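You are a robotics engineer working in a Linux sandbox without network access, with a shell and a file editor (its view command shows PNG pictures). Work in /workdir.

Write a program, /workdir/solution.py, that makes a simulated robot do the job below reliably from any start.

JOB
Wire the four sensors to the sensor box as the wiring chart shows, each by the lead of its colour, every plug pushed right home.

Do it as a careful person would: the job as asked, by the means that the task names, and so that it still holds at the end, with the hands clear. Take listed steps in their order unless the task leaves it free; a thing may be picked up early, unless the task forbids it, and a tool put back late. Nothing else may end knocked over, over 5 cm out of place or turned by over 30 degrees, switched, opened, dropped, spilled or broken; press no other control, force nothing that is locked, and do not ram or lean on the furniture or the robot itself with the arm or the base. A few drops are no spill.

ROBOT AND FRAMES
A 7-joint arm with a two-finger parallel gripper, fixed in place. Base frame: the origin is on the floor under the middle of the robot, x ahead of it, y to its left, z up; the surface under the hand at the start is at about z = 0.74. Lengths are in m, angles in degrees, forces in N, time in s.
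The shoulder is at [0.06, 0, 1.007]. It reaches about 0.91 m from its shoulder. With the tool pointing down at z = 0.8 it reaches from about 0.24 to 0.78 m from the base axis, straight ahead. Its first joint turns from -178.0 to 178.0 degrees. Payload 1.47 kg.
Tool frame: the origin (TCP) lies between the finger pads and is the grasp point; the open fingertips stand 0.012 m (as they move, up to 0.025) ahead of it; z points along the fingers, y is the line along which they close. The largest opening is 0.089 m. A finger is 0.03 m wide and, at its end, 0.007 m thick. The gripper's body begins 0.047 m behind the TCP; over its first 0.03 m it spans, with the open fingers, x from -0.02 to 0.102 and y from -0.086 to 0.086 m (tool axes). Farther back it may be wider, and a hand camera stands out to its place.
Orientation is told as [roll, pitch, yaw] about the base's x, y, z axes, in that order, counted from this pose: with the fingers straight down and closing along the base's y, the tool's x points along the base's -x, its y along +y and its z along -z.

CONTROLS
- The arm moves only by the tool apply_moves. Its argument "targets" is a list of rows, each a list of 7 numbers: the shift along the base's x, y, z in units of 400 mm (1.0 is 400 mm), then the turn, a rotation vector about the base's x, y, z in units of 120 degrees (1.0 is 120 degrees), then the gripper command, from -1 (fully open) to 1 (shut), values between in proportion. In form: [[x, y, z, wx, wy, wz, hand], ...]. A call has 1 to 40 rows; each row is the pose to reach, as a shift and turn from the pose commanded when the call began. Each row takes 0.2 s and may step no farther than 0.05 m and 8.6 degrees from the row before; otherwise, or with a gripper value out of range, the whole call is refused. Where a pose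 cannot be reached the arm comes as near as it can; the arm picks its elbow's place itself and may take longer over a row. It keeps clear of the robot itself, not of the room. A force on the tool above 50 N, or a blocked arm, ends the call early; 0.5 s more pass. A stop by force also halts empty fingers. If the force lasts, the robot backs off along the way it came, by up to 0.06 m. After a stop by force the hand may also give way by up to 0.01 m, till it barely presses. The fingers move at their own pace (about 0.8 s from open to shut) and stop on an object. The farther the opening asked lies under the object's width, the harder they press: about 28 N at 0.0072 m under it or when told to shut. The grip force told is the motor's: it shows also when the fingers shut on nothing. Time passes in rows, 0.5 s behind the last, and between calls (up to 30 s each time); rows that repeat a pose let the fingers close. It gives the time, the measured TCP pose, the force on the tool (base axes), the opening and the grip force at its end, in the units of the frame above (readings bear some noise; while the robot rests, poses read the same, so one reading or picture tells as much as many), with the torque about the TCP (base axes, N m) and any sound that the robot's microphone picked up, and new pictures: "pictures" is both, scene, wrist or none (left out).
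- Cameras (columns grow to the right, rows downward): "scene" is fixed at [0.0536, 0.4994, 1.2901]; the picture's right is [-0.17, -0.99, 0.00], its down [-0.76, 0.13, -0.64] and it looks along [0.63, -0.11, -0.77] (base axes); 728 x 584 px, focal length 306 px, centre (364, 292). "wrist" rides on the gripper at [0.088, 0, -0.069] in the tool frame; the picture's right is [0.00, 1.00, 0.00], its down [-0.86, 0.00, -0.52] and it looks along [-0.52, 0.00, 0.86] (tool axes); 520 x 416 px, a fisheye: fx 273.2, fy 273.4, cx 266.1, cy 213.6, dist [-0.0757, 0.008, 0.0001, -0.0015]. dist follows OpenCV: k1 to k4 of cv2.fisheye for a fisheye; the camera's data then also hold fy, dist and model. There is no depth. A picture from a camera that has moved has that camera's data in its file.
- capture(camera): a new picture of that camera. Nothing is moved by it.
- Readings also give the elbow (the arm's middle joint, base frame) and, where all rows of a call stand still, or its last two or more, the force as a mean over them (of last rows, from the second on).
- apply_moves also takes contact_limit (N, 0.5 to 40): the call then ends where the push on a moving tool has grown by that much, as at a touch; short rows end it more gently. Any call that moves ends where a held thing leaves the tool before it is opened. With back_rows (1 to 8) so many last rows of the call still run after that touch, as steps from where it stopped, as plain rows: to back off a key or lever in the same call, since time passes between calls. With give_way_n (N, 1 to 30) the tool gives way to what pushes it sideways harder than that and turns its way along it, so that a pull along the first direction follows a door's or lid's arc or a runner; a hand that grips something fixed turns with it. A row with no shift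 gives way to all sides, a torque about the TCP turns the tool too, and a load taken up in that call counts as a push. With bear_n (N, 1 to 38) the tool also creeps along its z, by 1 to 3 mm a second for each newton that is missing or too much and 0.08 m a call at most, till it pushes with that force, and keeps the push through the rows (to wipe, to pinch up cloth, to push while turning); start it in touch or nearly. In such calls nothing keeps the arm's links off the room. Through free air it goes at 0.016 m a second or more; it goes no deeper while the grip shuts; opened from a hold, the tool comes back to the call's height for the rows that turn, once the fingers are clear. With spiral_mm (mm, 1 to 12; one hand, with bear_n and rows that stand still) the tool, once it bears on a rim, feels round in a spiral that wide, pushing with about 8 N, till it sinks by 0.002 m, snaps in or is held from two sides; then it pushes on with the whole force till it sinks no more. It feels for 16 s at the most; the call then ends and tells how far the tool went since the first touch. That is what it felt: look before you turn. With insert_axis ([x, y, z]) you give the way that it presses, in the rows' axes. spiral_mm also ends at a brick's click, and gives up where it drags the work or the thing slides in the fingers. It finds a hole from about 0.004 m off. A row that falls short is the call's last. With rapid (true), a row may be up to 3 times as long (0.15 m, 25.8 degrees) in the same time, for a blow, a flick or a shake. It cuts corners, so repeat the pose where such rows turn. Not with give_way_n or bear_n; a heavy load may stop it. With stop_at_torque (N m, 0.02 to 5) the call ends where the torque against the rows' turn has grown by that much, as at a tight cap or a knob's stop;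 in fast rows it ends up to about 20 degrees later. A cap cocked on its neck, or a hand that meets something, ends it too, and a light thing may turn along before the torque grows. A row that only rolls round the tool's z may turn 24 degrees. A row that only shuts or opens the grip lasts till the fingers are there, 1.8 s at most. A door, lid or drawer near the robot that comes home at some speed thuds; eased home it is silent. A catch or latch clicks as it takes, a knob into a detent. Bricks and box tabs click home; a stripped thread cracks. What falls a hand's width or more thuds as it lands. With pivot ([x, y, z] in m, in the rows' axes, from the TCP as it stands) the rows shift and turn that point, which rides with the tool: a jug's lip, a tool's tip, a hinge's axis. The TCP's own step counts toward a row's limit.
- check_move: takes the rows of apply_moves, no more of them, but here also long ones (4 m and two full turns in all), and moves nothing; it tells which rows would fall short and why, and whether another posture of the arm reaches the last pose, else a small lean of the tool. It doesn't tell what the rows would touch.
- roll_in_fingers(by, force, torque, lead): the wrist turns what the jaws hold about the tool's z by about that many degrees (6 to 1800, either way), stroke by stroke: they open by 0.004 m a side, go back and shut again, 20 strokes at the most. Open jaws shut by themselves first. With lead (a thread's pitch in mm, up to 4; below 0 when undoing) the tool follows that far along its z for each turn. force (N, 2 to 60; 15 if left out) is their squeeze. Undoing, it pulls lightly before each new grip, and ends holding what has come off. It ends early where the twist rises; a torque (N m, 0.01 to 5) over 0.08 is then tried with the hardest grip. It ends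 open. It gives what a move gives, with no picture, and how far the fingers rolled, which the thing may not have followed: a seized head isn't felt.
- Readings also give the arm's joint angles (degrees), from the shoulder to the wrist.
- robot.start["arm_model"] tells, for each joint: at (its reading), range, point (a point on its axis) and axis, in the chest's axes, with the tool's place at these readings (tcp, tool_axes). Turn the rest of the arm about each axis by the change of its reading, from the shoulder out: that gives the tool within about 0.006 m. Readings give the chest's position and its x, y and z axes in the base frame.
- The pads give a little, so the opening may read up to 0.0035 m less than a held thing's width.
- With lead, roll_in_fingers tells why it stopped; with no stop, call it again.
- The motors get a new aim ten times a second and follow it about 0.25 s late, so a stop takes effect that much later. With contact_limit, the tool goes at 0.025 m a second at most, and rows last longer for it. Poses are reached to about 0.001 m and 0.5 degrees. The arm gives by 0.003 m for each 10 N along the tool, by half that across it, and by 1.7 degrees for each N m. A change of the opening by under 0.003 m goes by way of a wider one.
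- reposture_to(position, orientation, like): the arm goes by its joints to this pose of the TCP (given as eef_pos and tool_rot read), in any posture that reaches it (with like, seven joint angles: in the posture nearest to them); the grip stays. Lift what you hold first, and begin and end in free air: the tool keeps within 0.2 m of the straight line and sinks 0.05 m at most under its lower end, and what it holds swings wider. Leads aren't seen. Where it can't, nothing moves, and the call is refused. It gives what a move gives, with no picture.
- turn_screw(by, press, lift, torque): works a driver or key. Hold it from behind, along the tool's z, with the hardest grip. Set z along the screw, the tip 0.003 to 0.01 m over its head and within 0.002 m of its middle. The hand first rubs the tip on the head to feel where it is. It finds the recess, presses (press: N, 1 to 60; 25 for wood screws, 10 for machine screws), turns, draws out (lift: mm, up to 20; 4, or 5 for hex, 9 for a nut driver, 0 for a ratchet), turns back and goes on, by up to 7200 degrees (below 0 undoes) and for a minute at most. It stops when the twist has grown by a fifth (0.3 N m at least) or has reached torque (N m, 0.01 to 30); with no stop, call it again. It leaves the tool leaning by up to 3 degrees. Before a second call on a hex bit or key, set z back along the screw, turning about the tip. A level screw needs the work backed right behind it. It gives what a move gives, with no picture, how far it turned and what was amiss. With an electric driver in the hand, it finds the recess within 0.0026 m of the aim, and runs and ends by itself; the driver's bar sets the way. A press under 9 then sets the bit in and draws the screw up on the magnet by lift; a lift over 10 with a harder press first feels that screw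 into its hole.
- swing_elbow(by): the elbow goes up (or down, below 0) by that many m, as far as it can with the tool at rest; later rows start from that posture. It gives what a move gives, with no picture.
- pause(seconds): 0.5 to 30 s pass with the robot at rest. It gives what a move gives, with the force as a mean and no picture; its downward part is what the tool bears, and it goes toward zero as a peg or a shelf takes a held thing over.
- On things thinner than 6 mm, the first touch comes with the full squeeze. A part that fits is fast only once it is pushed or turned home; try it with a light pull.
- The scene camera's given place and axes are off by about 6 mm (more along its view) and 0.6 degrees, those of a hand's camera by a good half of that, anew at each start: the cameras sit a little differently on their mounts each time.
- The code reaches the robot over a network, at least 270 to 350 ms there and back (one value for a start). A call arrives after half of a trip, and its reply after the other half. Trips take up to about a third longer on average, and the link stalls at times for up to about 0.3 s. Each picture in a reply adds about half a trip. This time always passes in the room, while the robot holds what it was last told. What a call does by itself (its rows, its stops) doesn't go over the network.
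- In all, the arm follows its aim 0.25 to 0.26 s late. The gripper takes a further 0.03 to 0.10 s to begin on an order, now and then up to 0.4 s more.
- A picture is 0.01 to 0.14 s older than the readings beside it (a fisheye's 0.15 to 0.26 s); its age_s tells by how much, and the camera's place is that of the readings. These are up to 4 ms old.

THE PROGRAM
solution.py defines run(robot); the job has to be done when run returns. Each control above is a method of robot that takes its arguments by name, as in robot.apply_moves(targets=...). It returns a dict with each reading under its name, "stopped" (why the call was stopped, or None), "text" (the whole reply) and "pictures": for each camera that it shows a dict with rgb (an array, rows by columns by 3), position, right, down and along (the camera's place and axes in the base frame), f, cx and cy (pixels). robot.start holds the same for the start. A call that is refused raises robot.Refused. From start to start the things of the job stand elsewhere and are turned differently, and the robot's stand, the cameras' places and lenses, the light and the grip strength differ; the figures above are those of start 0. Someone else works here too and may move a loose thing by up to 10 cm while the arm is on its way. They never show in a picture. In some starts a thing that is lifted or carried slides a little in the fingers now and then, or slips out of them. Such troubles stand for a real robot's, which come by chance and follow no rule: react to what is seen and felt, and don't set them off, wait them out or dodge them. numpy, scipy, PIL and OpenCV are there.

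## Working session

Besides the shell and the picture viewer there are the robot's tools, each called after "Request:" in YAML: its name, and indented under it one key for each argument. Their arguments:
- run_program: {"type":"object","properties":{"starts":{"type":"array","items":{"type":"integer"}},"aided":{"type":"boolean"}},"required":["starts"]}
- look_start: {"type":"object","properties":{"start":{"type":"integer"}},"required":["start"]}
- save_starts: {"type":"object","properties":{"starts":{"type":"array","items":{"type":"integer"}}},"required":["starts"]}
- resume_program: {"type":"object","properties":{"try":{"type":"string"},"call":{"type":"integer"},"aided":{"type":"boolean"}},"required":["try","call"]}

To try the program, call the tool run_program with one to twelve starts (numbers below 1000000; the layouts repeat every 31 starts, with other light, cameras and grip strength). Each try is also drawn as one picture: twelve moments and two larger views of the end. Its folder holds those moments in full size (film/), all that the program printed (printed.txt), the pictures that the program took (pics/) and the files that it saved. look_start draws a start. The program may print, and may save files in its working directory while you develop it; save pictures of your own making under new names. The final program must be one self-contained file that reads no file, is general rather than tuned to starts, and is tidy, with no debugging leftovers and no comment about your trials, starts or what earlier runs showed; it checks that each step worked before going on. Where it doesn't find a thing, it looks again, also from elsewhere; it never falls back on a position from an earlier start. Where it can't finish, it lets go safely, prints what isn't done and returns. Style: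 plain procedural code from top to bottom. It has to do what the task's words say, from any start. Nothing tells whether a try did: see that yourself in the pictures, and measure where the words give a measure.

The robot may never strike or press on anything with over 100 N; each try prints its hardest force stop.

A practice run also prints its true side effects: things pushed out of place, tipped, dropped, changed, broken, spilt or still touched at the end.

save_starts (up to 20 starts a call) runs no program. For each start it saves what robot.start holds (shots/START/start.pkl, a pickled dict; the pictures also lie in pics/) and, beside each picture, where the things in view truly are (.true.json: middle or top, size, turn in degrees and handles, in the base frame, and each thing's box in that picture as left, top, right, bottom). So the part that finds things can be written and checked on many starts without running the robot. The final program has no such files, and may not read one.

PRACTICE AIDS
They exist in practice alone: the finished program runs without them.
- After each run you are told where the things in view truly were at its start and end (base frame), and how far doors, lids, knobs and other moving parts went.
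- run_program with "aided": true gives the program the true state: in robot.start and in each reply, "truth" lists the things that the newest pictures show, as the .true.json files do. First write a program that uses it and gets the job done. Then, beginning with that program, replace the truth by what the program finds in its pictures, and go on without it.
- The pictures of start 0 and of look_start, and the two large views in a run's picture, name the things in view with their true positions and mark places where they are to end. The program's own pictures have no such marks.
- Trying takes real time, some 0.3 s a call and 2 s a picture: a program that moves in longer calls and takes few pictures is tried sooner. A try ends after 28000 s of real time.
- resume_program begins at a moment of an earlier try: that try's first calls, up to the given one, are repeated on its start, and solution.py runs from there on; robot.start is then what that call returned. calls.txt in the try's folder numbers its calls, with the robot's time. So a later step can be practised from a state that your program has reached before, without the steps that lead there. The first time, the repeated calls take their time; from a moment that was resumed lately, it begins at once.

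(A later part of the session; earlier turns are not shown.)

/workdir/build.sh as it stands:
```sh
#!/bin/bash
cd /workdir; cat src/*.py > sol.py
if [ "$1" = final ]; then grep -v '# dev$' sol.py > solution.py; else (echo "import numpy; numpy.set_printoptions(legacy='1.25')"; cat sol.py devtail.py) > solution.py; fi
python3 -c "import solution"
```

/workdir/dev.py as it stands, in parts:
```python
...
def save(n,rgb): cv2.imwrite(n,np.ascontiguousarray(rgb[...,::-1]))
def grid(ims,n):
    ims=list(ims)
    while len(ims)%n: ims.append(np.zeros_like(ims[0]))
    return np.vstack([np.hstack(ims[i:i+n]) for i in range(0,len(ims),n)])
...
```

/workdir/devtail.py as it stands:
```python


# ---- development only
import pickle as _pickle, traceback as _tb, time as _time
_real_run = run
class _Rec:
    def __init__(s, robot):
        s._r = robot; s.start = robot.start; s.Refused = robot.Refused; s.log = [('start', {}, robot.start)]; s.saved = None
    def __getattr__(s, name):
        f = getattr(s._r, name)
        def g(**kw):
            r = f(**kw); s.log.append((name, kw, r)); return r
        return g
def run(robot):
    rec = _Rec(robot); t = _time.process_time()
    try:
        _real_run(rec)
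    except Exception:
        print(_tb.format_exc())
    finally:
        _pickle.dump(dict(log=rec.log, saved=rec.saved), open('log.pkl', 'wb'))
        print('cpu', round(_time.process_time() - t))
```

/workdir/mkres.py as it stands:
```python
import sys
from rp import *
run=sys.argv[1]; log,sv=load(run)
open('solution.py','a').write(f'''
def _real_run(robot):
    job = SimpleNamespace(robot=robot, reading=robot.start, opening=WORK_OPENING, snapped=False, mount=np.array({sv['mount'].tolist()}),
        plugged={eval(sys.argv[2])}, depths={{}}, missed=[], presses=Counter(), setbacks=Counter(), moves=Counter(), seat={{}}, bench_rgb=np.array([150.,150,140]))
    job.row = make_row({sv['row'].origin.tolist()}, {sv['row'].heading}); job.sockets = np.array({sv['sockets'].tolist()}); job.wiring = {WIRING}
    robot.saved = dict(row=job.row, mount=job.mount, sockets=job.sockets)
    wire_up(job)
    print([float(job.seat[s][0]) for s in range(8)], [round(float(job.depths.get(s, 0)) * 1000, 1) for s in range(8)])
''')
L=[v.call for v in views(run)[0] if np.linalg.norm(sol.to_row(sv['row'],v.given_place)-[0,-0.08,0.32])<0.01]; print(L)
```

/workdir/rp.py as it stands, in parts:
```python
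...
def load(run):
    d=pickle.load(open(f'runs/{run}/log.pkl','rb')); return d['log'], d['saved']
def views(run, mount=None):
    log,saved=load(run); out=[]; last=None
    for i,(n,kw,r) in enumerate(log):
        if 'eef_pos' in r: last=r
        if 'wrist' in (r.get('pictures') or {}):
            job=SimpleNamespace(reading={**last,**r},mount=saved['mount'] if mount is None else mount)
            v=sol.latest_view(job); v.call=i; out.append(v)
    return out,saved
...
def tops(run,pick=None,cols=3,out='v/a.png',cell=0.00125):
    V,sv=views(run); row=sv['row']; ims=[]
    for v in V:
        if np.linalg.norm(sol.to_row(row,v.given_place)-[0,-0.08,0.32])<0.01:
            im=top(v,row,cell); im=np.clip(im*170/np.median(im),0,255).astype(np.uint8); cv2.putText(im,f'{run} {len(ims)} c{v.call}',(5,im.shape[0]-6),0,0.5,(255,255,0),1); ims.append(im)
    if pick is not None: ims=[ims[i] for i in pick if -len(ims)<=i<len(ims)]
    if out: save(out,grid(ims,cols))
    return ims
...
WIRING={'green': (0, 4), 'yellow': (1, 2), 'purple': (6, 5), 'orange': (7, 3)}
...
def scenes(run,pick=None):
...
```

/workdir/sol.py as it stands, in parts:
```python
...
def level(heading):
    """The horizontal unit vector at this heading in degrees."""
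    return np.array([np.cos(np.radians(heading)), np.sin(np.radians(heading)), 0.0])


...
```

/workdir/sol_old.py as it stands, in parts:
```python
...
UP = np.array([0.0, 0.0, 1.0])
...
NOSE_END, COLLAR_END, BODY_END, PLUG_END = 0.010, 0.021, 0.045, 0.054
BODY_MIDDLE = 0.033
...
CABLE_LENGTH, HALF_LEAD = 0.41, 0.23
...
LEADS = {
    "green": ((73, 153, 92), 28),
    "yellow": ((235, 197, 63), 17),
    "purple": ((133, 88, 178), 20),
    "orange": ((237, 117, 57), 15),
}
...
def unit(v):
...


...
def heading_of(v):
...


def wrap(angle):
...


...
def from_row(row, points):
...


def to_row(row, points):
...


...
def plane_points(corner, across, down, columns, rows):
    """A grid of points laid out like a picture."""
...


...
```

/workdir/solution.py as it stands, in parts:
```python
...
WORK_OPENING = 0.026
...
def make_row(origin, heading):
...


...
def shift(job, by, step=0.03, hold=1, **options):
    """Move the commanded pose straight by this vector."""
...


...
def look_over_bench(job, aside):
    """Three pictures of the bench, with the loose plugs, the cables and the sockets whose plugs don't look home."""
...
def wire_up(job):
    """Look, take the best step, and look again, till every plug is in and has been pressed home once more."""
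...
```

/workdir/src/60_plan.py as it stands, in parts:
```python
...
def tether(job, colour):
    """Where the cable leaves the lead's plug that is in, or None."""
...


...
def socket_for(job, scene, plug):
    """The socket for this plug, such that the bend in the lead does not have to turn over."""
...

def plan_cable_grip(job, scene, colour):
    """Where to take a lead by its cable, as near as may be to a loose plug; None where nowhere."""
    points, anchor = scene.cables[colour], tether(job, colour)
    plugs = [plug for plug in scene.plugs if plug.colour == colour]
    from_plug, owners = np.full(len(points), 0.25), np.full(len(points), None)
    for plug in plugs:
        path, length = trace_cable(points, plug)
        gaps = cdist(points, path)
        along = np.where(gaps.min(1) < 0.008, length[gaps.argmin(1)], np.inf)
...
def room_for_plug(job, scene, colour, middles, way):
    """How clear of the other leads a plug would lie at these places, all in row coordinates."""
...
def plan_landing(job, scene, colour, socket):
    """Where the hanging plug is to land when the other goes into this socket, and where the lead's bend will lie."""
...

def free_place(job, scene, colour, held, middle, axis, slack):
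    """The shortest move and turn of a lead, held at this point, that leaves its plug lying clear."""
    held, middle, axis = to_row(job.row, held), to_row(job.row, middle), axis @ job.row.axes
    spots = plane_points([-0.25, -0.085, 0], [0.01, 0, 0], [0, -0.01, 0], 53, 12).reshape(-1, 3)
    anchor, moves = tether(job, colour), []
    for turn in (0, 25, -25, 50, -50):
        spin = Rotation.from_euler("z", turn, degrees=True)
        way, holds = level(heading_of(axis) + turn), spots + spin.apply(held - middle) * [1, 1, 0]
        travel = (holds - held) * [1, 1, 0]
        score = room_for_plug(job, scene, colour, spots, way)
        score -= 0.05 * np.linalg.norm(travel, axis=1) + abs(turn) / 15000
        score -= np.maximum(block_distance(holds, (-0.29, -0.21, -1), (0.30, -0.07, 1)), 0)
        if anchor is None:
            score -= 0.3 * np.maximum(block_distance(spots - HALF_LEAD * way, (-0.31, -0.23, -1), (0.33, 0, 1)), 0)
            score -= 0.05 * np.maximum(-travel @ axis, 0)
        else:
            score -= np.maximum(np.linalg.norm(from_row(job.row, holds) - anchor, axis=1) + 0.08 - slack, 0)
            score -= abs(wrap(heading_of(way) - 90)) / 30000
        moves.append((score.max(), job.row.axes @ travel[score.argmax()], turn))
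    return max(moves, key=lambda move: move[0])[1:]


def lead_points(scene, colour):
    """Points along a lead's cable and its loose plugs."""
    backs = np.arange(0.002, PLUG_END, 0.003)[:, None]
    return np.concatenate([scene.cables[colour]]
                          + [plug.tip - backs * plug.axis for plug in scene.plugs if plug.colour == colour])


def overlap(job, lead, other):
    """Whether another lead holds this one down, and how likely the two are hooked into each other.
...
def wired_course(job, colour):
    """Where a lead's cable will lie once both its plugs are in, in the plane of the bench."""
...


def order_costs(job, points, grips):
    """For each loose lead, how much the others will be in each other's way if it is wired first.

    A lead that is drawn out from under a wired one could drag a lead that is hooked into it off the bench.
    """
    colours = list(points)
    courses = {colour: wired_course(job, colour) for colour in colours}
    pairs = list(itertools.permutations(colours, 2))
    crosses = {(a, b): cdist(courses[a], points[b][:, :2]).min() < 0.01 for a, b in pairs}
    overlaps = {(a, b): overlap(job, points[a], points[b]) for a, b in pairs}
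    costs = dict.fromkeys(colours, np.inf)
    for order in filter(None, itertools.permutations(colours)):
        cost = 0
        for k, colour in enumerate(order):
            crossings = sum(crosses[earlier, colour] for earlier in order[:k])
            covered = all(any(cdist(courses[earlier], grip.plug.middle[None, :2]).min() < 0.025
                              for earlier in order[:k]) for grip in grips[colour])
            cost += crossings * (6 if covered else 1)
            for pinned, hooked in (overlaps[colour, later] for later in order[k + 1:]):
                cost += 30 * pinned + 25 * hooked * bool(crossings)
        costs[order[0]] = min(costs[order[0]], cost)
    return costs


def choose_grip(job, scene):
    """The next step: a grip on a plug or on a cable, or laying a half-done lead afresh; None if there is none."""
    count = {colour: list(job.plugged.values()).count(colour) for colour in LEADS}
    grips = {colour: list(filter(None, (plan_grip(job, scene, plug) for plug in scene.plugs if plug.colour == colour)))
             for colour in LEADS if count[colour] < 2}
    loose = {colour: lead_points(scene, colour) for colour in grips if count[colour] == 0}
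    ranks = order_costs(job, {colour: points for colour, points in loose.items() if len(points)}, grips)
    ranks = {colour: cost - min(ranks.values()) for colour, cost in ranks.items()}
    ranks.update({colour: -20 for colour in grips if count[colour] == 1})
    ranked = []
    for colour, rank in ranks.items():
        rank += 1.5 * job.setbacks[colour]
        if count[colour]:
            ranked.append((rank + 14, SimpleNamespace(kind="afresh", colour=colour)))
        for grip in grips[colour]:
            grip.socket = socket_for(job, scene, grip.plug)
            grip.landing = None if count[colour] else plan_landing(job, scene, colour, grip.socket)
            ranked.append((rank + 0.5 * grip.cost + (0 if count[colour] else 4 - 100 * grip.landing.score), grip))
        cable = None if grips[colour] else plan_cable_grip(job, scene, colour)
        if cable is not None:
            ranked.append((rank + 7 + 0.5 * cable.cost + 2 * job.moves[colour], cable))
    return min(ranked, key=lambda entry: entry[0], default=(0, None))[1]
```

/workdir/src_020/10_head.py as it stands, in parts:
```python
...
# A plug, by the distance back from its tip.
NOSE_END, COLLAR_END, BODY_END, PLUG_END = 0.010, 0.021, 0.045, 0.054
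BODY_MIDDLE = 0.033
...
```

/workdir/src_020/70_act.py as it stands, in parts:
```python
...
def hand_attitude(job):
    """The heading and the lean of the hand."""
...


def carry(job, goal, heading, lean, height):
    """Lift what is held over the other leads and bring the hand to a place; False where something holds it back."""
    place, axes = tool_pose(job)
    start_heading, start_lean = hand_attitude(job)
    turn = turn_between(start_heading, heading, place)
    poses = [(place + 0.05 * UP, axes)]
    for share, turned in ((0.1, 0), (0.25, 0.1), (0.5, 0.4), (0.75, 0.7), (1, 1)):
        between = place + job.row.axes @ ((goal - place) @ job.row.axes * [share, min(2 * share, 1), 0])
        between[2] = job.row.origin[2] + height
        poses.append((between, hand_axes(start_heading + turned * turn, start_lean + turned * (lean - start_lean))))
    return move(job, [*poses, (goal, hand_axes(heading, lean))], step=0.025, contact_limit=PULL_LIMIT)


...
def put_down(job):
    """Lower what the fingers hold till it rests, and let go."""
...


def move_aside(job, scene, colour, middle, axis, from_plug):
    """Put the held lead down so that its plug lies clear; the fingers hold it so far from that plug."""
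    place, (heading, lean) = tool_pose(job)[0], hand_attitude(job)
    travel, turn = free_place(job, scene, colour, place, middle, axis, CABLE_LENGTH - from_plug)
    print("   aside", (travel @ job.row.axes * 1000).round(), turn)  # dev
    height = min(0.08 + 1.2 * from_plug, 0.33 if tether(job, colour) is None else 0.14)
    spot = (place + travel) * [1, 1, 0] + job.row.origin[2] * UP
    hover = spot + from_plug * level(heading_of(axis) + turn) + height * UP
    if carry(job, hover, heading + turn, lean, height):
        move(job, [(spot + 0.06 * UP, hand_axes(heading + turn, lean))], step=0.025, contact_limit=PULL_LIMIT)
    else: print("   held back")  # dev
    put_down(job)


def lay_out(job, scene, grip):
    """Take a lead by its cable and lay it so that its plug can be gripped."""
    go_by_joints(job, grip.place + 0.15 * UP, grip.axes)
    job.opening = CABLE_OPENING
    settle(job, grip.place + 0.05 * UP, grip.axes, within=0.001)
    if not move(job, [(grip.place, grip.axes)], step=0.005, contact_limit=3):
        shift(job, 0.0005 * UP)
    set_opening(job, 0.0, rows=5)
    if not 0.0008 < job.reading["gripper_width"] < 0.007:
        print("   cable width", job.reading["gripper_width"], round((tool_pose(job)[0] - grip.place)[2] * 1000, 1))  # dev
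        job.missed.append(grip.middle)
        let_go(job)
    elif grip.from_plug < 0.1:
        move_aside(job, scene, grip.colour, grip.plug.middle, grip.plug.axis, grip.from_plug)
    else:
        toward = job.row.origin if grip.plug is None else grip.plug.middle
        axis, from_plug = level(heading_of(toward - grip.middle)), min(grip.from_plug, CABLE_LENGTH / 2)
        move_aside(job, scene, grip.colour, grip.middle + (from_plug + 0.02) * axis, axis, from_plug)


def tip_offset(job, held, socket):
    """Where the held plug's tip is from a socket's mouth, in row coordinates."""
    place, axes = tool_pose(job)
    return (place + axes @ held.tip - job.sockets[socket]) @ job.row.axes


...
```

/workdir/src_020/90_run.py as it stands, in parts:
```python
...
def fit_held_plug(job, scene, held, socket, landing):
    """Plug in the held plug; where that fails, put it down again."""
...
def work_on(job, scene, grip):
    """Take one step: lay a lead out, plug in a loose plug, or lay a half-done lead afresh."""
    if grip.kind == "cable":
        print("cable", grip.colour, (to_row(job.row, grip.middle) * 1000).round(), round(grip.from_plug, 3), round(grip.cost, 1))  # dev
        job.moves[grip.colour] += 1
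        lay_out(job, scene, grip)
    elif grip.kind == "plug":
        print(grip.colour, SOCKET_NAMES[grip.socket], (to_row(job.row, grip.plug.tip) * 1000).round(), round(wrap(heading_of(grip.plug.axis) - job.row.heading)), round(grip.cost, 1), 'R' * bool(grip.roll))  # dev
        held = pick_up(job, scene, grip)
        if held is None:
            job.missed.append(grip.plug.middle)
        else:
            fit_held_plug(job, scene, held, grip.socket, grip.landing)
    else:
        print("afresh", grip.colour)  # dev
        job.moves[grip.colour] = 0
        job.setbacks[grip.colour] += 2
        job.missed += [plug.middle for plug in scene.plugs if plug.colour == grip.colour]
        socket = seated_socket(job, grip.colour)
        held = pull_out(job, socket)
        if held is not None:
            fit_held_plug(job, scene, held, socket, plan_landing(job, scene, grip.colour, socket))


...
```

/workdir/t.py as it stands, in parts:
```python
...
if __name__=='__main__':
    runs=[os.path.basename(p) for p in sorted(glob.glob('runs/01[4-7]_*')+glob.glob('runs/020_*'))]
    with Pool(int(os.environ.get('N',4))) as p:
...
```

```bash
cd /workdir && cp -r src src_022 && python3 - <<'EOF'
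p='src/60_plan.py'; s=open(p).read()
old=s[s.index("    colours = list(points)\n"):s.index("        costs[order[0]] = min")]
new='''    wired = [colour for colour in LEADS if colour not in grips]
    courses = {colour: wired_course(job, colour) for colour in LEADS}
    crosses = {(a, b): cdist(courses[a], points[b][:, :2]).min() < 0.01 for a in LEADS for b in points}
    overlaps = {(a, b): overlap(job, points[a], points[b]) for a, b in itertools.permutations(points, 2)}
    costs = dict.fromkeys(points, np.inf)
    for order in filter(None, itertools.permutations(points)):
        cost = 0
        for k, colour in enumerate(order):
            loops = [courses[earlier] for earlier in order[:k] if crosses[earlier, colour]]
            cost += (len(loops) + sum(crosses[other, colour] for other in wired)) ** 2
            cost += grip_loss(grips[colour], np.concatenate(loops)) if loops else 0
            for pinned, hooked in (overlaps[colour, later] for later in order[k + 1:]):
                cost += 30 * pinned + 25 * hooked * bool(loops)
'''
s=s.replace(old,new)
s=s.replace('''def order_costs(''','''def grip_loss(grips, cover):
    """How much worse the best of a lead's grips gets once cables lie over these points of the bench."""
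    after = [grip.cost for grip in grips if cdist(cover, grip.plug.middle[None, :2]).min() > 0.025]
    return min(after, default=10) - min((grip.cost for grip in grips), default=0)


def order_costs(''')
s=s.replace('''def lead_points(''','''def drag_place(job, scene, grip):
    """Where to draw a held cable so that the plug that trails behind it comes to lie clear."""
    trailing = scene.cables[grip.colour].mean(0) if grip.plug is None else grip.plug.middle
    held, trailing = to_row(job.row, [grip.middle, trailing]) * [1, 1, 0]
    spots = plane_points([-0.335, -0.11, 0], [0.01, 0, 0], [0, -0.01, 0], 67, 8).reshape(-1, 3)
    ways, reach = unit(trailing - spots), grip.from_plug + PLUG_END - BODY_MIDDLE
    score = room_for_plug(job, scene, grip.colour, spots + reach * ways, ways)
    score -= 0.05 * np.linalg.norm(spots - held, axis=1) + 0.1 * np.maximum((spots - held) @ unit(trailing - held), 0)
    score -= np.maximum(reach + 0.04 - np.linalg.norm(trailing - spots, axis=1), 0)
    score -= overstretch(job, grip.colour, spots, grip.from_plug)
    return from_row(job.row, spots[score.argmax()])


def lead_points(''')
s=s.replace('''def free_place(job, scene, colour, held, middle, axis, slack):''','''def overstretch(job, colour, holds, from_plug):
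    """By how much a lead, held so far from its loose plug, would be too short to reach these places in the row."""
    anchor = tether(job, colour)
    if anchor is None:
        return 0
    return np.maximum(np.linalg.norm(from_row(job.row, holds) - anchor, axis=1) + 0.08 + from_plug - CABLE_LENGTH, 0)


def free_place(job, scene, colour, held, middle, axis, from_plug):''')
s=s.replace('''    anchor, moves = tether(job, colour), []
    for turn in (0, 25''','''    moves = []
    for turn in (0, 25''')
s=s.replace('''        if anchor is None:
            score -= 0.3 *''','''        if tether(job, colour) is None:
            score -= 0.3 *''')
s=s.replace('''            score -= np.maximum(np.linalg.norm(from_row(job.row, holds) - anchor, axis=1) + 0.08 - slack, 0)
            score -= abs(wrap(heading_of(way) - 90)) / 30000
''','''            score -= overstretch(job, colour, holds, from_plug) + abs(wrap(heading_of(way) - 90)) / 30000
''')
open(p,'w').write(s)
p='src/70_act.py'; s=open(p).read()
s=s.replace("free_place(job, scene, colour, place, middle, axis, CABLE_LENGTH - from_plug)","free_place(job, scene, colour, place, middle, axis, from_plug)")
s=s.replace("0.33 if tether(job, colour) is None else 0.14","0.2 if tether(job, colour) is None else 0.14")
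old=s[s.index("        toward = job.row.origin if grip.plug is None"):s.index("def tip_offset(")]
new='''        print("   drag to", (to_row(job.row, drag_place(job, scene, grip)) * 1000).round())  # dev
        carry(job, drag_place(job, scene, grip) + 0.075 * UP, *hand_attitude(job), 0.075)
        if job.reading["stopped"]: print("   held back")  # dev
        put_down(job)


'''
s=s.replace(old,new)
s=s.replace('''    """Take a lead by its cable and lay it so that its plug can be gripped."""''','''    """Take a lead by its cable and lay it so that its plug can be gripped.

    Far from the plug it is only drawn along low over the bench, since lifted plugs could swing over the edge.
    """''')
open(p,'w').write(s)
EOF
./build.sh; python3 t2.py; cat src_022/*.py > sol_old.py; cat > t2.py <<'EOF'
import pickle, glob, os, re, numpy as np, sol, sol_old, rp, itertools
from collections import Counter
from types import SimpleNamespace as NS
for p in sorted(glob.glob('runs/*/scenes.pkl')):
    run=p.split('/')[1]; out=[]
    for a in pickle.load(open(p,'rb')):
        cnt=Counter(a['plugged'].values())
        if 1 in cnt.values() or len(cnt)>2: continue
        row=a['row']; sc=NS(cables=a['cables'],plugs=a['plugs'])
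        job=NS(row=row,sockets=sol.from_row(row,[(s,0,0.04) for s in sol.SOCKET_PLACES]),plugged=a['plugged'],missed=[],wiring=rp.WIRING,moves=Counter(),setbacks=Counter())
        g=sol.choose_grip(job,sc); o=sol_old.choose_grip(job,sc)
        out.append(''.join(c[0].upper() for c in cnt)+':'+o.colour[0]+('' if g.colour==o.colour else '>'+g.colour[0])+('' if g.kind=='plug' else '(c)'))
    print(run[:3],run[9:],*out,end=' | ')
EOF
python3 t2.py
```

```text
2 {'yellow': np.float64(21.083041992294522), 'purple': np.float64(11.4), 'orange': np.float64(13.662485059304654)}
   yellow [  29. -121.    7.] h96 p0 sc0.91 0.0 3.8
   yellow [ 25. -75.   7.] h96 p-1 sc0.71 2.7 0.6
   purple [-120. -153.    7.] h-97 p-2 sc0.87 0.3 0.0
   orange [-94. -53.   7.] h-85 p-3 sc0.91 2.4 0.3
   orange [-91. -98.   7.] h-86 p-2 sc0.90 0.0 0.2
4 {'yellow': np.float64(10.4), 'orange': np.float64(16.057577508004634)}
   yellow [  29. -121.    8.] h96 p-2 sc0.89 0.0 2.9
   yellow [ 25. -75.   7.] h96 p0 sc0.72 6.1 2.2
   orange [-94. -53.   8.] h-85 p-3 sc0.90 2.4 2.7
   orange [-92. -99.   8.] h-86 p-2 sc0.89 0.0 2.6
014 0 :g O:g GO:p | 014 1 :y O:y PO:y | 014 3 :g G:o GO:y | 014 4 :o O:g GO:y | 014 6 :g G:y>p GY:o GY:o GY:p GY:p GY:p GY:p GY:p | 014 7 :p G:p GP:o>y(c) | 014 8 :y O:g GO:y | 014 9 :y O:y PO:y(c) PO:y(c) PO:y(c) PO:y(c) PO:y | 015 10 :o :o Y:p GY:o(c) GY:o | 015 11 :y Y:o YO:g | 015 12 :y>o Y:o YO:p | 015 13 :y Y:o Y:o YO:p | 015 14 :g O:y(c) O:y YO:g | 015 15 :g P:g P:y PO:y PO:y | 015 2 :p>o P:y YP:o | 015 5 :y Y:o Y:o Y:o Y:o YO:g | 016 16 :o>p O:g GO:p | 016 17 :y Y:o YO:g | 016 18 :y Y:o>p YO:p | 016 19 :o G:o G:o G:o GO:y>p(c) GO:y | 016 20 :y P:y PO:y(c) PO:g | 016 21 :g P:g P:g GP:y | 016 22 :y>p P:y PO:y | 016 23 :g O:g GO:y | 017 24 :y Y:o YO:g | 017 25 :p P:g GP:o |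 017 26 :p P:o PO:y | 017 27 :y Y:o YO:g | 017 28 :y Y:p GY:o(c) GY:p | 017 29 :g O:g O:g PO:g(c) PO:g | 017 30 :g G:o GO:y | 017 37 :g P:g GP:y | 017 40 :g G:p GP:y>o | 020 43 :y>o Y:o YO:p>g | 020 44 :y Y:p GY:p | 020 45 :g O:g O:g GO:y | 020 46 :y P:g GP:o | 020 47 :o>p O:g GO:p | 020 48 :y Y:o YO:g | 020 49 :y Y:g(c) YP:g(c) YP:g | 020 50 :o G:o GO:p GO:p | 020 51 :y>p P:y YP:o | 
```

```bash
cd /workdir && sed -i 's/cost += 30 \* pinned + 25 \* hooked/cost += 40 * pinned + 50 * hooked/' src/60_plan.py && sed -i 's/depths={{}}/depths=dict.fromkeys(range(8),0.011)/' mkres.py && cat > mkstep.py <<'EOF'
# resume harness: one look, one forced kind of step on a colour, then a look; plugged is inferred from the pictures
import sys
from rp import *
run=sys.argv[1]; log,sv=load(run); n=int(sys.argv[2]); steps=int(sys.argv[3]) if len(sys.argv)>3 else 45
V=views(run)[0]; L=[v.call for v in V if np.linalg.norm(sol.to_row(sv['row'],v.given_place)-[0,-0.08,0.32])<0.01]
plugged=next(scenes(run,[n]))[1].plugged
open('solution.py','a').write(f'''
def _real_run(robot):
    global ROUNDS
    ROUNDS = {steps}
    job = SimpleNamespace(robot=robot, reading=robot.start, opening=WORK_OPENING, snapped=False, mount=np.array({sv['mount'].tolist()}),
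        plugged={plugged}, depths=dict.fromkeys(range(8), 0.011), missed=[], presses=Counter(), setbacks=Counter(), moves=Counter(), seat={{}}, bench_rgb=np.array([150.,150,140]))
    job.row = make_row({sv['row'].origin.tolist()}, {sv['row'].heading}); job.sockets = np.array({sv['sockets'].tolist()}); job.wiring = {WIRING}
    robot.saved = dict(row=job.row, mount=job.mount, sockets=job.sockets)
    try:
        wire_up(job)
    except GiveUp as e:
        look_over_bench(job, (0, 0, 0))
    print(job.plugged)
''')
print(plugged,'resume at call',L[n]+1)
EOF
./build.sh; python3 mkstep.py 022_start83 6 3
```

```text
{0: 'green', 4: 'green', 6: 'purple', 5: 'purple', 7: 'orange', 3: 'orange'} resume at call 198
```

Request:
resume_program:
  try: "022_start83"
  call: 198

```text
start 83: the program ran to its end; ended at 846 s after 78 calls; force stops 0; side effects: none; picture: runs/023_start83/film.png
truly, at the start (base frame, m): green lead middle [0.558, 0.286, 0.743]; green plug middle [0.45, 0.356, 0.747], turned -134.0 degrees; green plug middle [0.481, 0.39, 0.747], turned 48.0 degrees; yellow lead middle [0.434, 0.32, 0.743]; yellow plug middle [0.386, 0.41, 0.747], turned 52.0 degrees; yellow plug middle [0.415, 0.446, 0.747], turned 51.0 degrees; purple lead middle [0.172, 0.57, 0.743]; purple plug middle [0.23, 0.456, 0.747], turned 39.0 degrees; purple plug middle [0.267, 0.484, 0.747], turned 40.0 degrees; orange lead middle [0.247, 0.603, 0.743]; orange plug middle [0.326, 0.503, 0.747], turned 51.0 degrees; orange plug middle [0.357, 0.537, 0.747], turned 50.0 degrees; blue case middle [0.679, 0.148, 0.748], turned -42.0 degrees
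truly, at the end (base frame, m): green lead middle [0.293, 0.501, 0.76]; green plug middle [0.278, 0.667, 0.78], turned 126.0 degrees; green plug middle [0.459, 0.486, 0.78], turned 127.0 degrees; yellow lead middle [0.263, 0.537, 0.762]; yellow plug middle [0.338, 0.607, 0.78], turned 138.0 degrees; yellow plug middle [0.4, 0.545, 0.78], turned -142.0 degrees; purple lead middle [0.432, 0.339, 0.758]; purple plug middle [0.55, 0.395, 0.78], turned -44.0 degrees; purple plug middle [0.489, 0.456, 0.78], turned -56.0 degrees; orange lead middle [0.444, 0.349, 0.765]; orange plug middle [0.61, 0.335, 0.78], turned 136.0 degrees; orange plug middle [0.429, 0.515, 0.78], turned 128.0 degrees; blue case middle [0.679, 0.148, 0.748], turned -42.0 degrees; orange case middle [0.764, 0.233, 0.748], turned -49.0 degrees
truly, parts that move: brown mailer left inner wall turns from 90 (shut) to 0 (open) degrees: -0 at the start, -0 to -0 on the way, -0 at the end; brown mailer left wall top turns from 90 (shut) to 0 (open) degrees: -0 at the start, -0 to -0 on the way, -0 at the end
0 cable yellow [ 185. -163.    3.] 0.144 4.9
   drag to [ 265. -170.    0.]
1 yellow BOX 1 [  73. -116.    8.] 110 0.0 
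   nose (0, 0, 0) [7.1 0.3 2.6]
2 yellow FLOW [-183.  -18.    6.] 31 1.5 
{0: 'green', 4: 'green', 6: 'purple', 5: 'purple', 7: 'orange', 3: 'orange', 2: 'yellow', 1: 'yellow'}
cpu 13
```

```bash
cd /workdir && python3 -c "
import rp
rp.tops('023_start83',cols=2,cell=0.0012)"; ./build.sh; python3 mkstep.py 022_start85 10 2
```

```text
{0: 'green', 4: 'green', 1: 'yellow', 2: 'yellow', 7: 'orange', 3: 'orange'} resume at call 277
```

View /workdir/v/a.png

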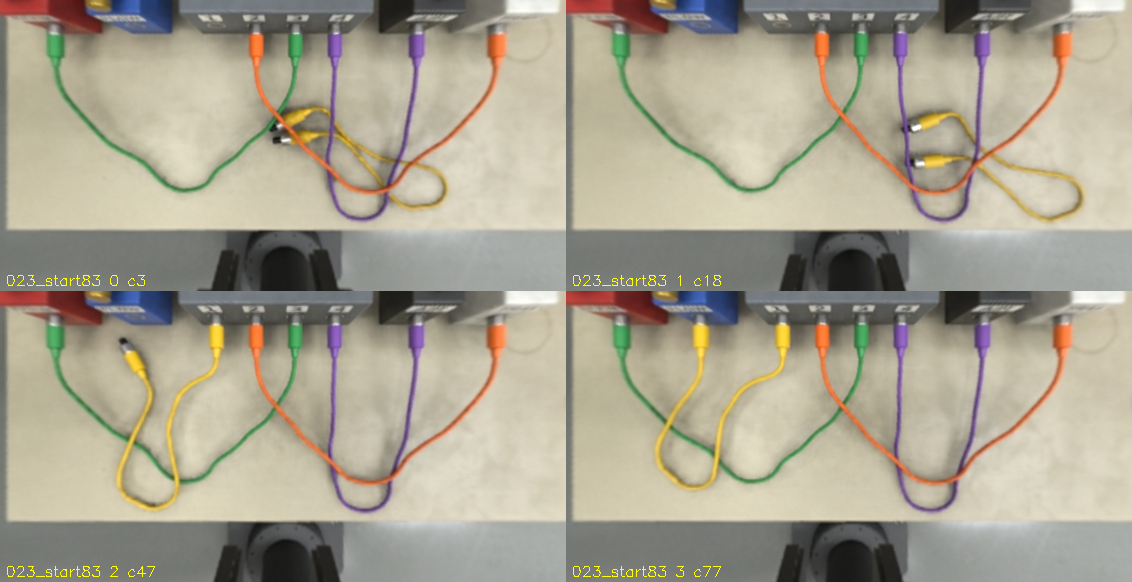

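```bash
cd /workdir && cat > t3.py <<'EOF'
from rp import *
import re,sys
def pic(run,n,cell=0.00125):
    im=tops(run,[n],out=None,cell=cell)[0]
    for l in open(f'runs/{run}/printed.txt'):
        m=re.match(rf'{n} .*?\[(.*?)\]',l)
        if m:
            p=np.array(m[1].split(),float)/1000; cv2.circle(im,(int((p[0]+0.33)/cell),int((0.04-p[1])/cell)),7,(255,0,0),1)
    return im[:,20:470]
if __name__=='__main__':
    C=[('022_start76',6),('022_start76',9),('022_start76',12),('020_start44',9),('020_start44',12),('020_start44',14),('022_start77',4),('022_start77',7),('022_start77',9),('022_start91',6),('022_start62',8),('020_start50',6)]
    save('v/a.png',grid([pic(*c) for c in C],3))
EOF
python3 t3.py
```

```text
(no output)
```

View /workdir/v/a.png

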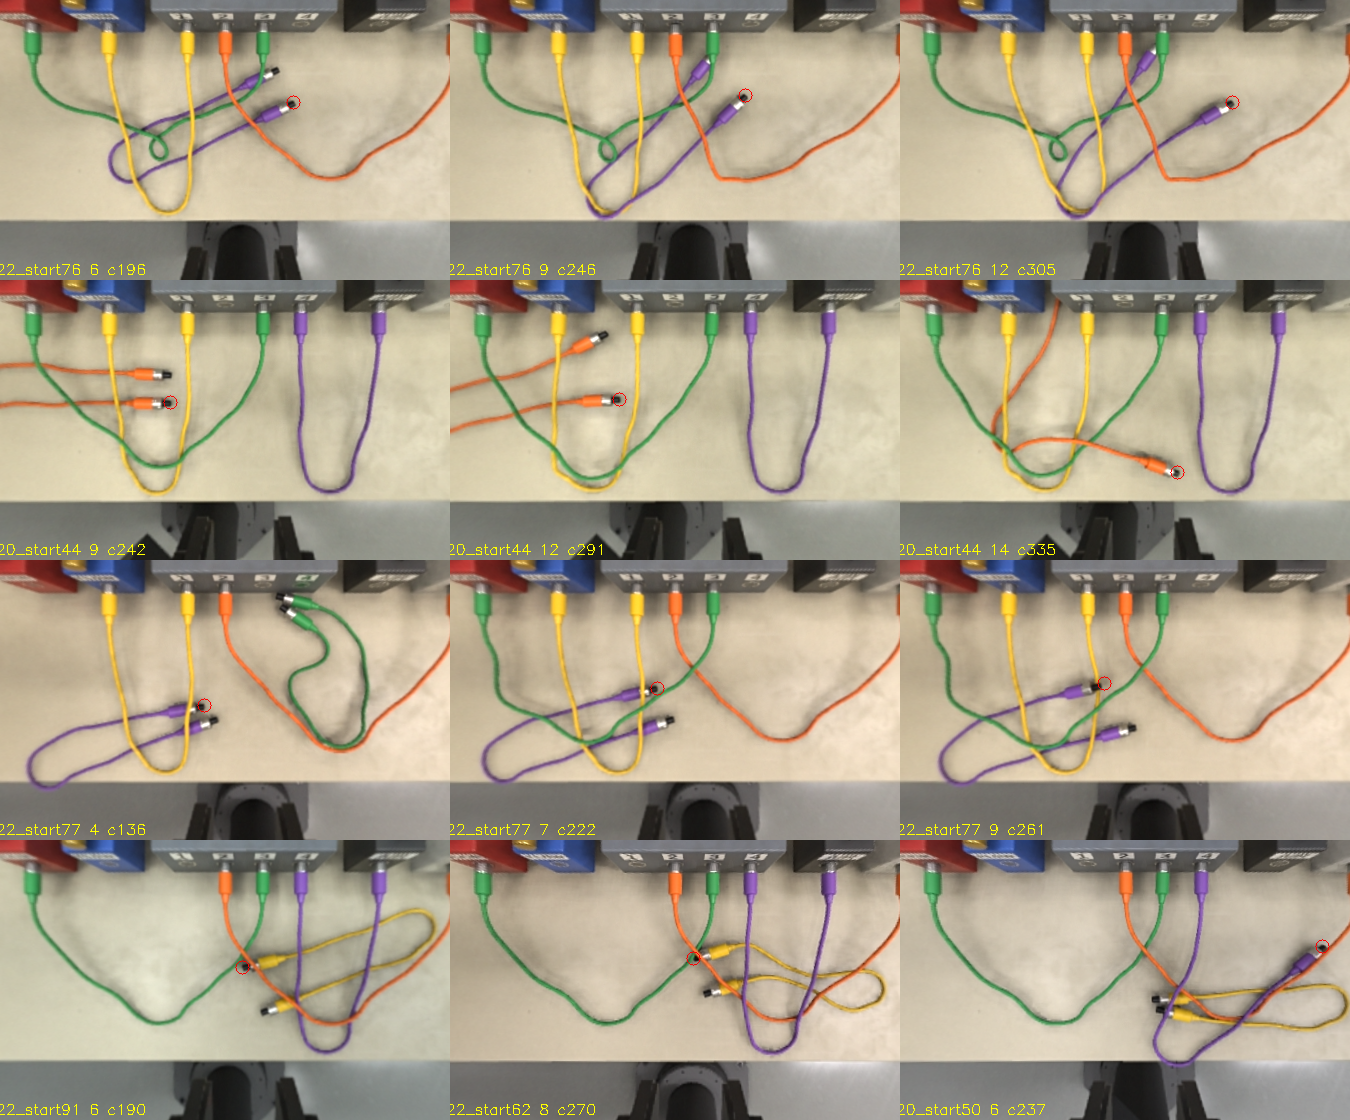

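```bash
cd /workdir && sed -i "s/glob.glob('runs\/020_\*')/glob.glob('runs\/02[02]_*')/" t.py && OMP_NUM_THREADS=1 OPENBLAS_NUM_THREADS=1 N=2 timeout 560 python3 t.py >/dev/null; cat > t2.py <<'EOF'
import pickle, glob, os, re, numpy as np, sol
from types import SimpleNamespace as NS
res=[]
for p in sorted(glob.glob('runs/*/scenes.pkl')):
    run=p.split('/')[1]; S=pickle.load(open(p,'rb'))
    steps={}
    for l in open(f'runs/{run}/printed.txt'):
        m=re.match(r'(\d+) (.*)',l)
        if m: steps[int(m[1])]=m[2].strip(); last=int(m[1])
        elif 'carry stopped' in l: steps[last]+=' !'
        elif re.match(r'\s+(width|short|hover)',l): steps[last]+=' X'
    for a in S:
        st=steps.get(a['n'],''); col=st.split()[0] if st else ''
        if col not in sol.LEADS or col in a['plugged'].values() or 'X' in st.split(']')[-1]: continue
        tip=sol.from_row(a['row'],np.array(re.search(r'\[(.*?)\]',st)[1].split(),float)/1000)
        pl=min([q for q in a['plugs'] if q.colour==col],key=lambda q:np.linalg.norm(q.tip-tip),default=None)
        W=[a['cables'][c] for c in set(a['plugged'].values())]
        if pl is None or not W: continue
        W=np.concatenate(W); ax=sol.level(sol.heading_of(pl.axis))
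        back=(pl.tip-W)@ax; side=np.abs((W-pl.tip)@np.cross(ax,sol.UP))
        b=back[(side<0.008+0.15*np.maximum(back-0.054,0))&(back>-0.004)]
        res.append((round(b.min()*1000) if len(b) else 999,'!' in st,run[:3]+'_'+run[9:]+'r'+str(a['n'])))
res.sort()
print([(b,r) for b,h,r in res if h]); print([b for b,h,r in res if not h])
EOF
python3 t2.py
```

```text
[(-4, '014_3r7'), (-4, '017_25r6'), (-4, '022_77r7'), (-3, '022_62r8'), (9, '022_91r6'), (11, '022_77r4'), (48, '020_45r7'), (52, '015_14r7'), (53, '015_15r6'), (54, '022_76r6'), (55, '016_16r9'), (55, '020_44r10'), (55, '020_44r9'), (56, '015_13r2'), (58, '020_44r11'), (59, '020_44r12'), (64, '022_76r7'), (66, '022_76r8'), (67, '015_14r8'), (67, '022_76r11'), (67, '022_76r9'), (68, '016_21r2')]
[-4, -4, -4, -4, -4, -4, -4, -4, -4, -4, -3, -3, -3, -3, -3, -3, -3, -3, -1, 2, 2, 2, 6, 6, 7, 7, 11, 12, 43, 43, 43, 46, 49, 51, 52, 53, 54, 55, 56, 57, 57, 59, 60, 61, 61, 62, 62, 63, 64, 64, 64, 64, 65, 65, 68, 68, 68, 69, 70, 70, 71, 71, 73, 74, 74, 75, 76, 76, 77, 77, 81, 83, 84, 85, 85, 85, 86, 88, 90, 90, 90, 90, 91, 91, 93, 93, 93, 94, 94, 95, 96, 97, 98, 100, 101, 102, 103, 104, 106, 106, 106, 107, 108, 110, 110, 110, 111, 112, 114, 114, 115, 115, 115, 119, 125, 127, 127, 133, 133, 135, 137, 140, 146, 150, 151, 152, 152, 168, 168, 174, 174, 176, 190, 194, 999, 999, 999, 999, 999, 999, 999, 999, 999, 999, 999, 999, 999, 999, 999, 999, 999, 999, 999, 999, 999, 999, 999]
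```

```bash
cd /workdir && python3 - <<'EOF'
s=open('t2.py').read()
s=s.replace("        res.append((round(b.min()*1000) if len(b) else 999,'!' in st,run[:3]+'_'+run[9:]+'r'+str(a['n'])))",
"""        def slide(pl):
            ax=sol.level(sol.heading_of(pl.axis)); back=(pl.tip-W)@ax; side=np.abs((W-pl.tip)@np.cross(ax,sol.UP)); b=back[side<0.008]
            return next((d for d in sorted(range(-40,61,5),key=abs) if (np.abs(b+d/1000-0.035)<0.04).sum()<2),None)
        others=[slide(q) for q in a['plugs'] if q.colour==col and q is not pl]
        if len(b) and b.min()<0.072: res.append((str(slide(pl))+'/'+str(others[0] if others else '-'),'!' in st,run[:3]+'_'+run[9:]+'r'+str(a['n'])))""")
s=s.replace("print([(b,r) for b,h,r in res if h]); print([b for b,h,r in res if not h])","print(*[b+':'+r for b,h,r in res if h]); print(*[b for b,h,r in res if not h])")
open('t4.py','w').write(s)
EOF
python3 t4.py
```

```text
10/-:022_76r7 10/15:022_76r9 10/20:022_76r8 10/60:015_14r8 20/20:020_44r10 20/None:015_13r2 25/55:015_14r7 25/55:022_76r6 30/55:020_45r7 5/-:022_76r11 None/-:015_15r6 None/-:017_25r6 None/20:020_44r11 None/20:020_44r9 None/30:020_44r12 None/40:022_77r7 None/40:022_91r6 None/45:022_77r4 None/5:016_21r2 None/50:022_62r8 None/None:014_3r7 None/None:016_16r9
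-10/-25 -10/0 -10/None -10/None -15/-35 -15/25 -20/0 -20/0 -20/0 -20/None -25/-25 -25/0 -5/0 -5/60 -5/60 10/0 10/0 10/10 10/20 10/40 10/5 10/None 10/None 15/- 15/0 15/20 15/25 15/None 20/0 20/0 20/20 20/None 25/0 25/25 25/35 25/None 30/- 30/35 35/- 35/45 35/None 5/-5 5/0 5/20 5/25 5/40 5/55 None/-35 None/0 None/0 None/0 None/0 None/15 None/15 None/25 None/40 None/40 None/5 None/5 None/None None/None None/None
```

```bash
cd /workdir && python3 - <<'EOF'
p='src/60_plan.py'; s=open(p).read()
s=s.replace('''def plan_cable_grip(''','''def slide_free(scene, plug):
    """The shortest slide along its axis that leaves no other cable across a plug or its stiff tail, or None."""
    others = np.concatenate([points for colour, points in scene.cables.items() if colour != plug.colour])
    axis = level(heading_of(plug.axis))
    backs = ((plug.tip - others) @ axis)[np.abs((others - plug.tip) @ np.cross(axis, UP)) < 0.008]
    for slide in sorted(np.arange(-8, 13) * 0.005, key=abs):
        if np.sum((backs + slide > -0.005) & (backs + slide < STIFF_END)) < 2:
            return slide * axis
    return None


def plan_cable_grip(''')
old=s[s.index("            grip.socket = socket_for(job, scene, grip.plug)"):s.index("        cable = None if grips[colour]")]
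new='''            grip.socket, grip.landing, grip.slide = socket_for(job, scene, grip.plug), None, None
            cost = 0.5 * grip.cost
            if count[colour] == 0:
                grip.landing, grip.slide = plan_landing(job, scene, colour, grip.socket), slide_free(scene, grip.plug)
                cost += 4 - 100 * grip.landing.score + 3 * (grip.slide is None)
            ranked.append((rank + cost, grip))
'''
s=s.replace(old,new)
open(p,'w').write(s)
p='src/10_head.py'; s=open(p).read()
s=s.replace("NOSE_END, COLLAR_END, BODY_END, PLUG_END = 0.010, 0.021, 0.045, 0.054","NOSE_END, COLLAR_END, BODY_END, PLUG_END, STIFF_END = 0.010, 0.021, 0.045, 0.054, 0.075")
open(p,'w').write(s)
p='src/90_run.py'; s=open(p).read()
s=s.replace('''            job.missed.append(grip.plug.middle)
        else:
            fit_held_plug(job, scene, held, grip.socket, grip.landing)
''','''            job.missed.append(grip.plug.middle)
            return
        if np.any(grip.slide):
            shift(job, grip.slide + 0.002 * UP, step=0.005, contact_limit=3)
            print("   slide", round(grip.slide @ grip.plug.axis * 1000), "stopped" * bool(job.reading["stopped"]))  # dev
        if grip.slide is None and grip.landing is not None: print("   snagged")  # dev
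        fit_held_plug(job, scene, held, grip.socket, grip.landing)
''')
open(p,'w').write(s)
p='src/70_act.py'; s=open(p).read()
s=s.replace('''    poses = [(place + 0.05 * UP, axes)]
    for share, turned''','''    poses = [(place + min(job.row.origin[2] + height - place[2], 0.05) * UP, axes)]
    for share, turned''')
open(p,'w').write(s)
EOF
python3 -c "import numpy as np; print(np.any(None), np.any(np.zeros(3)))"; ./build.sh final; awk 'length>120' solution.py; ./build.sh
```

```text
False False
```

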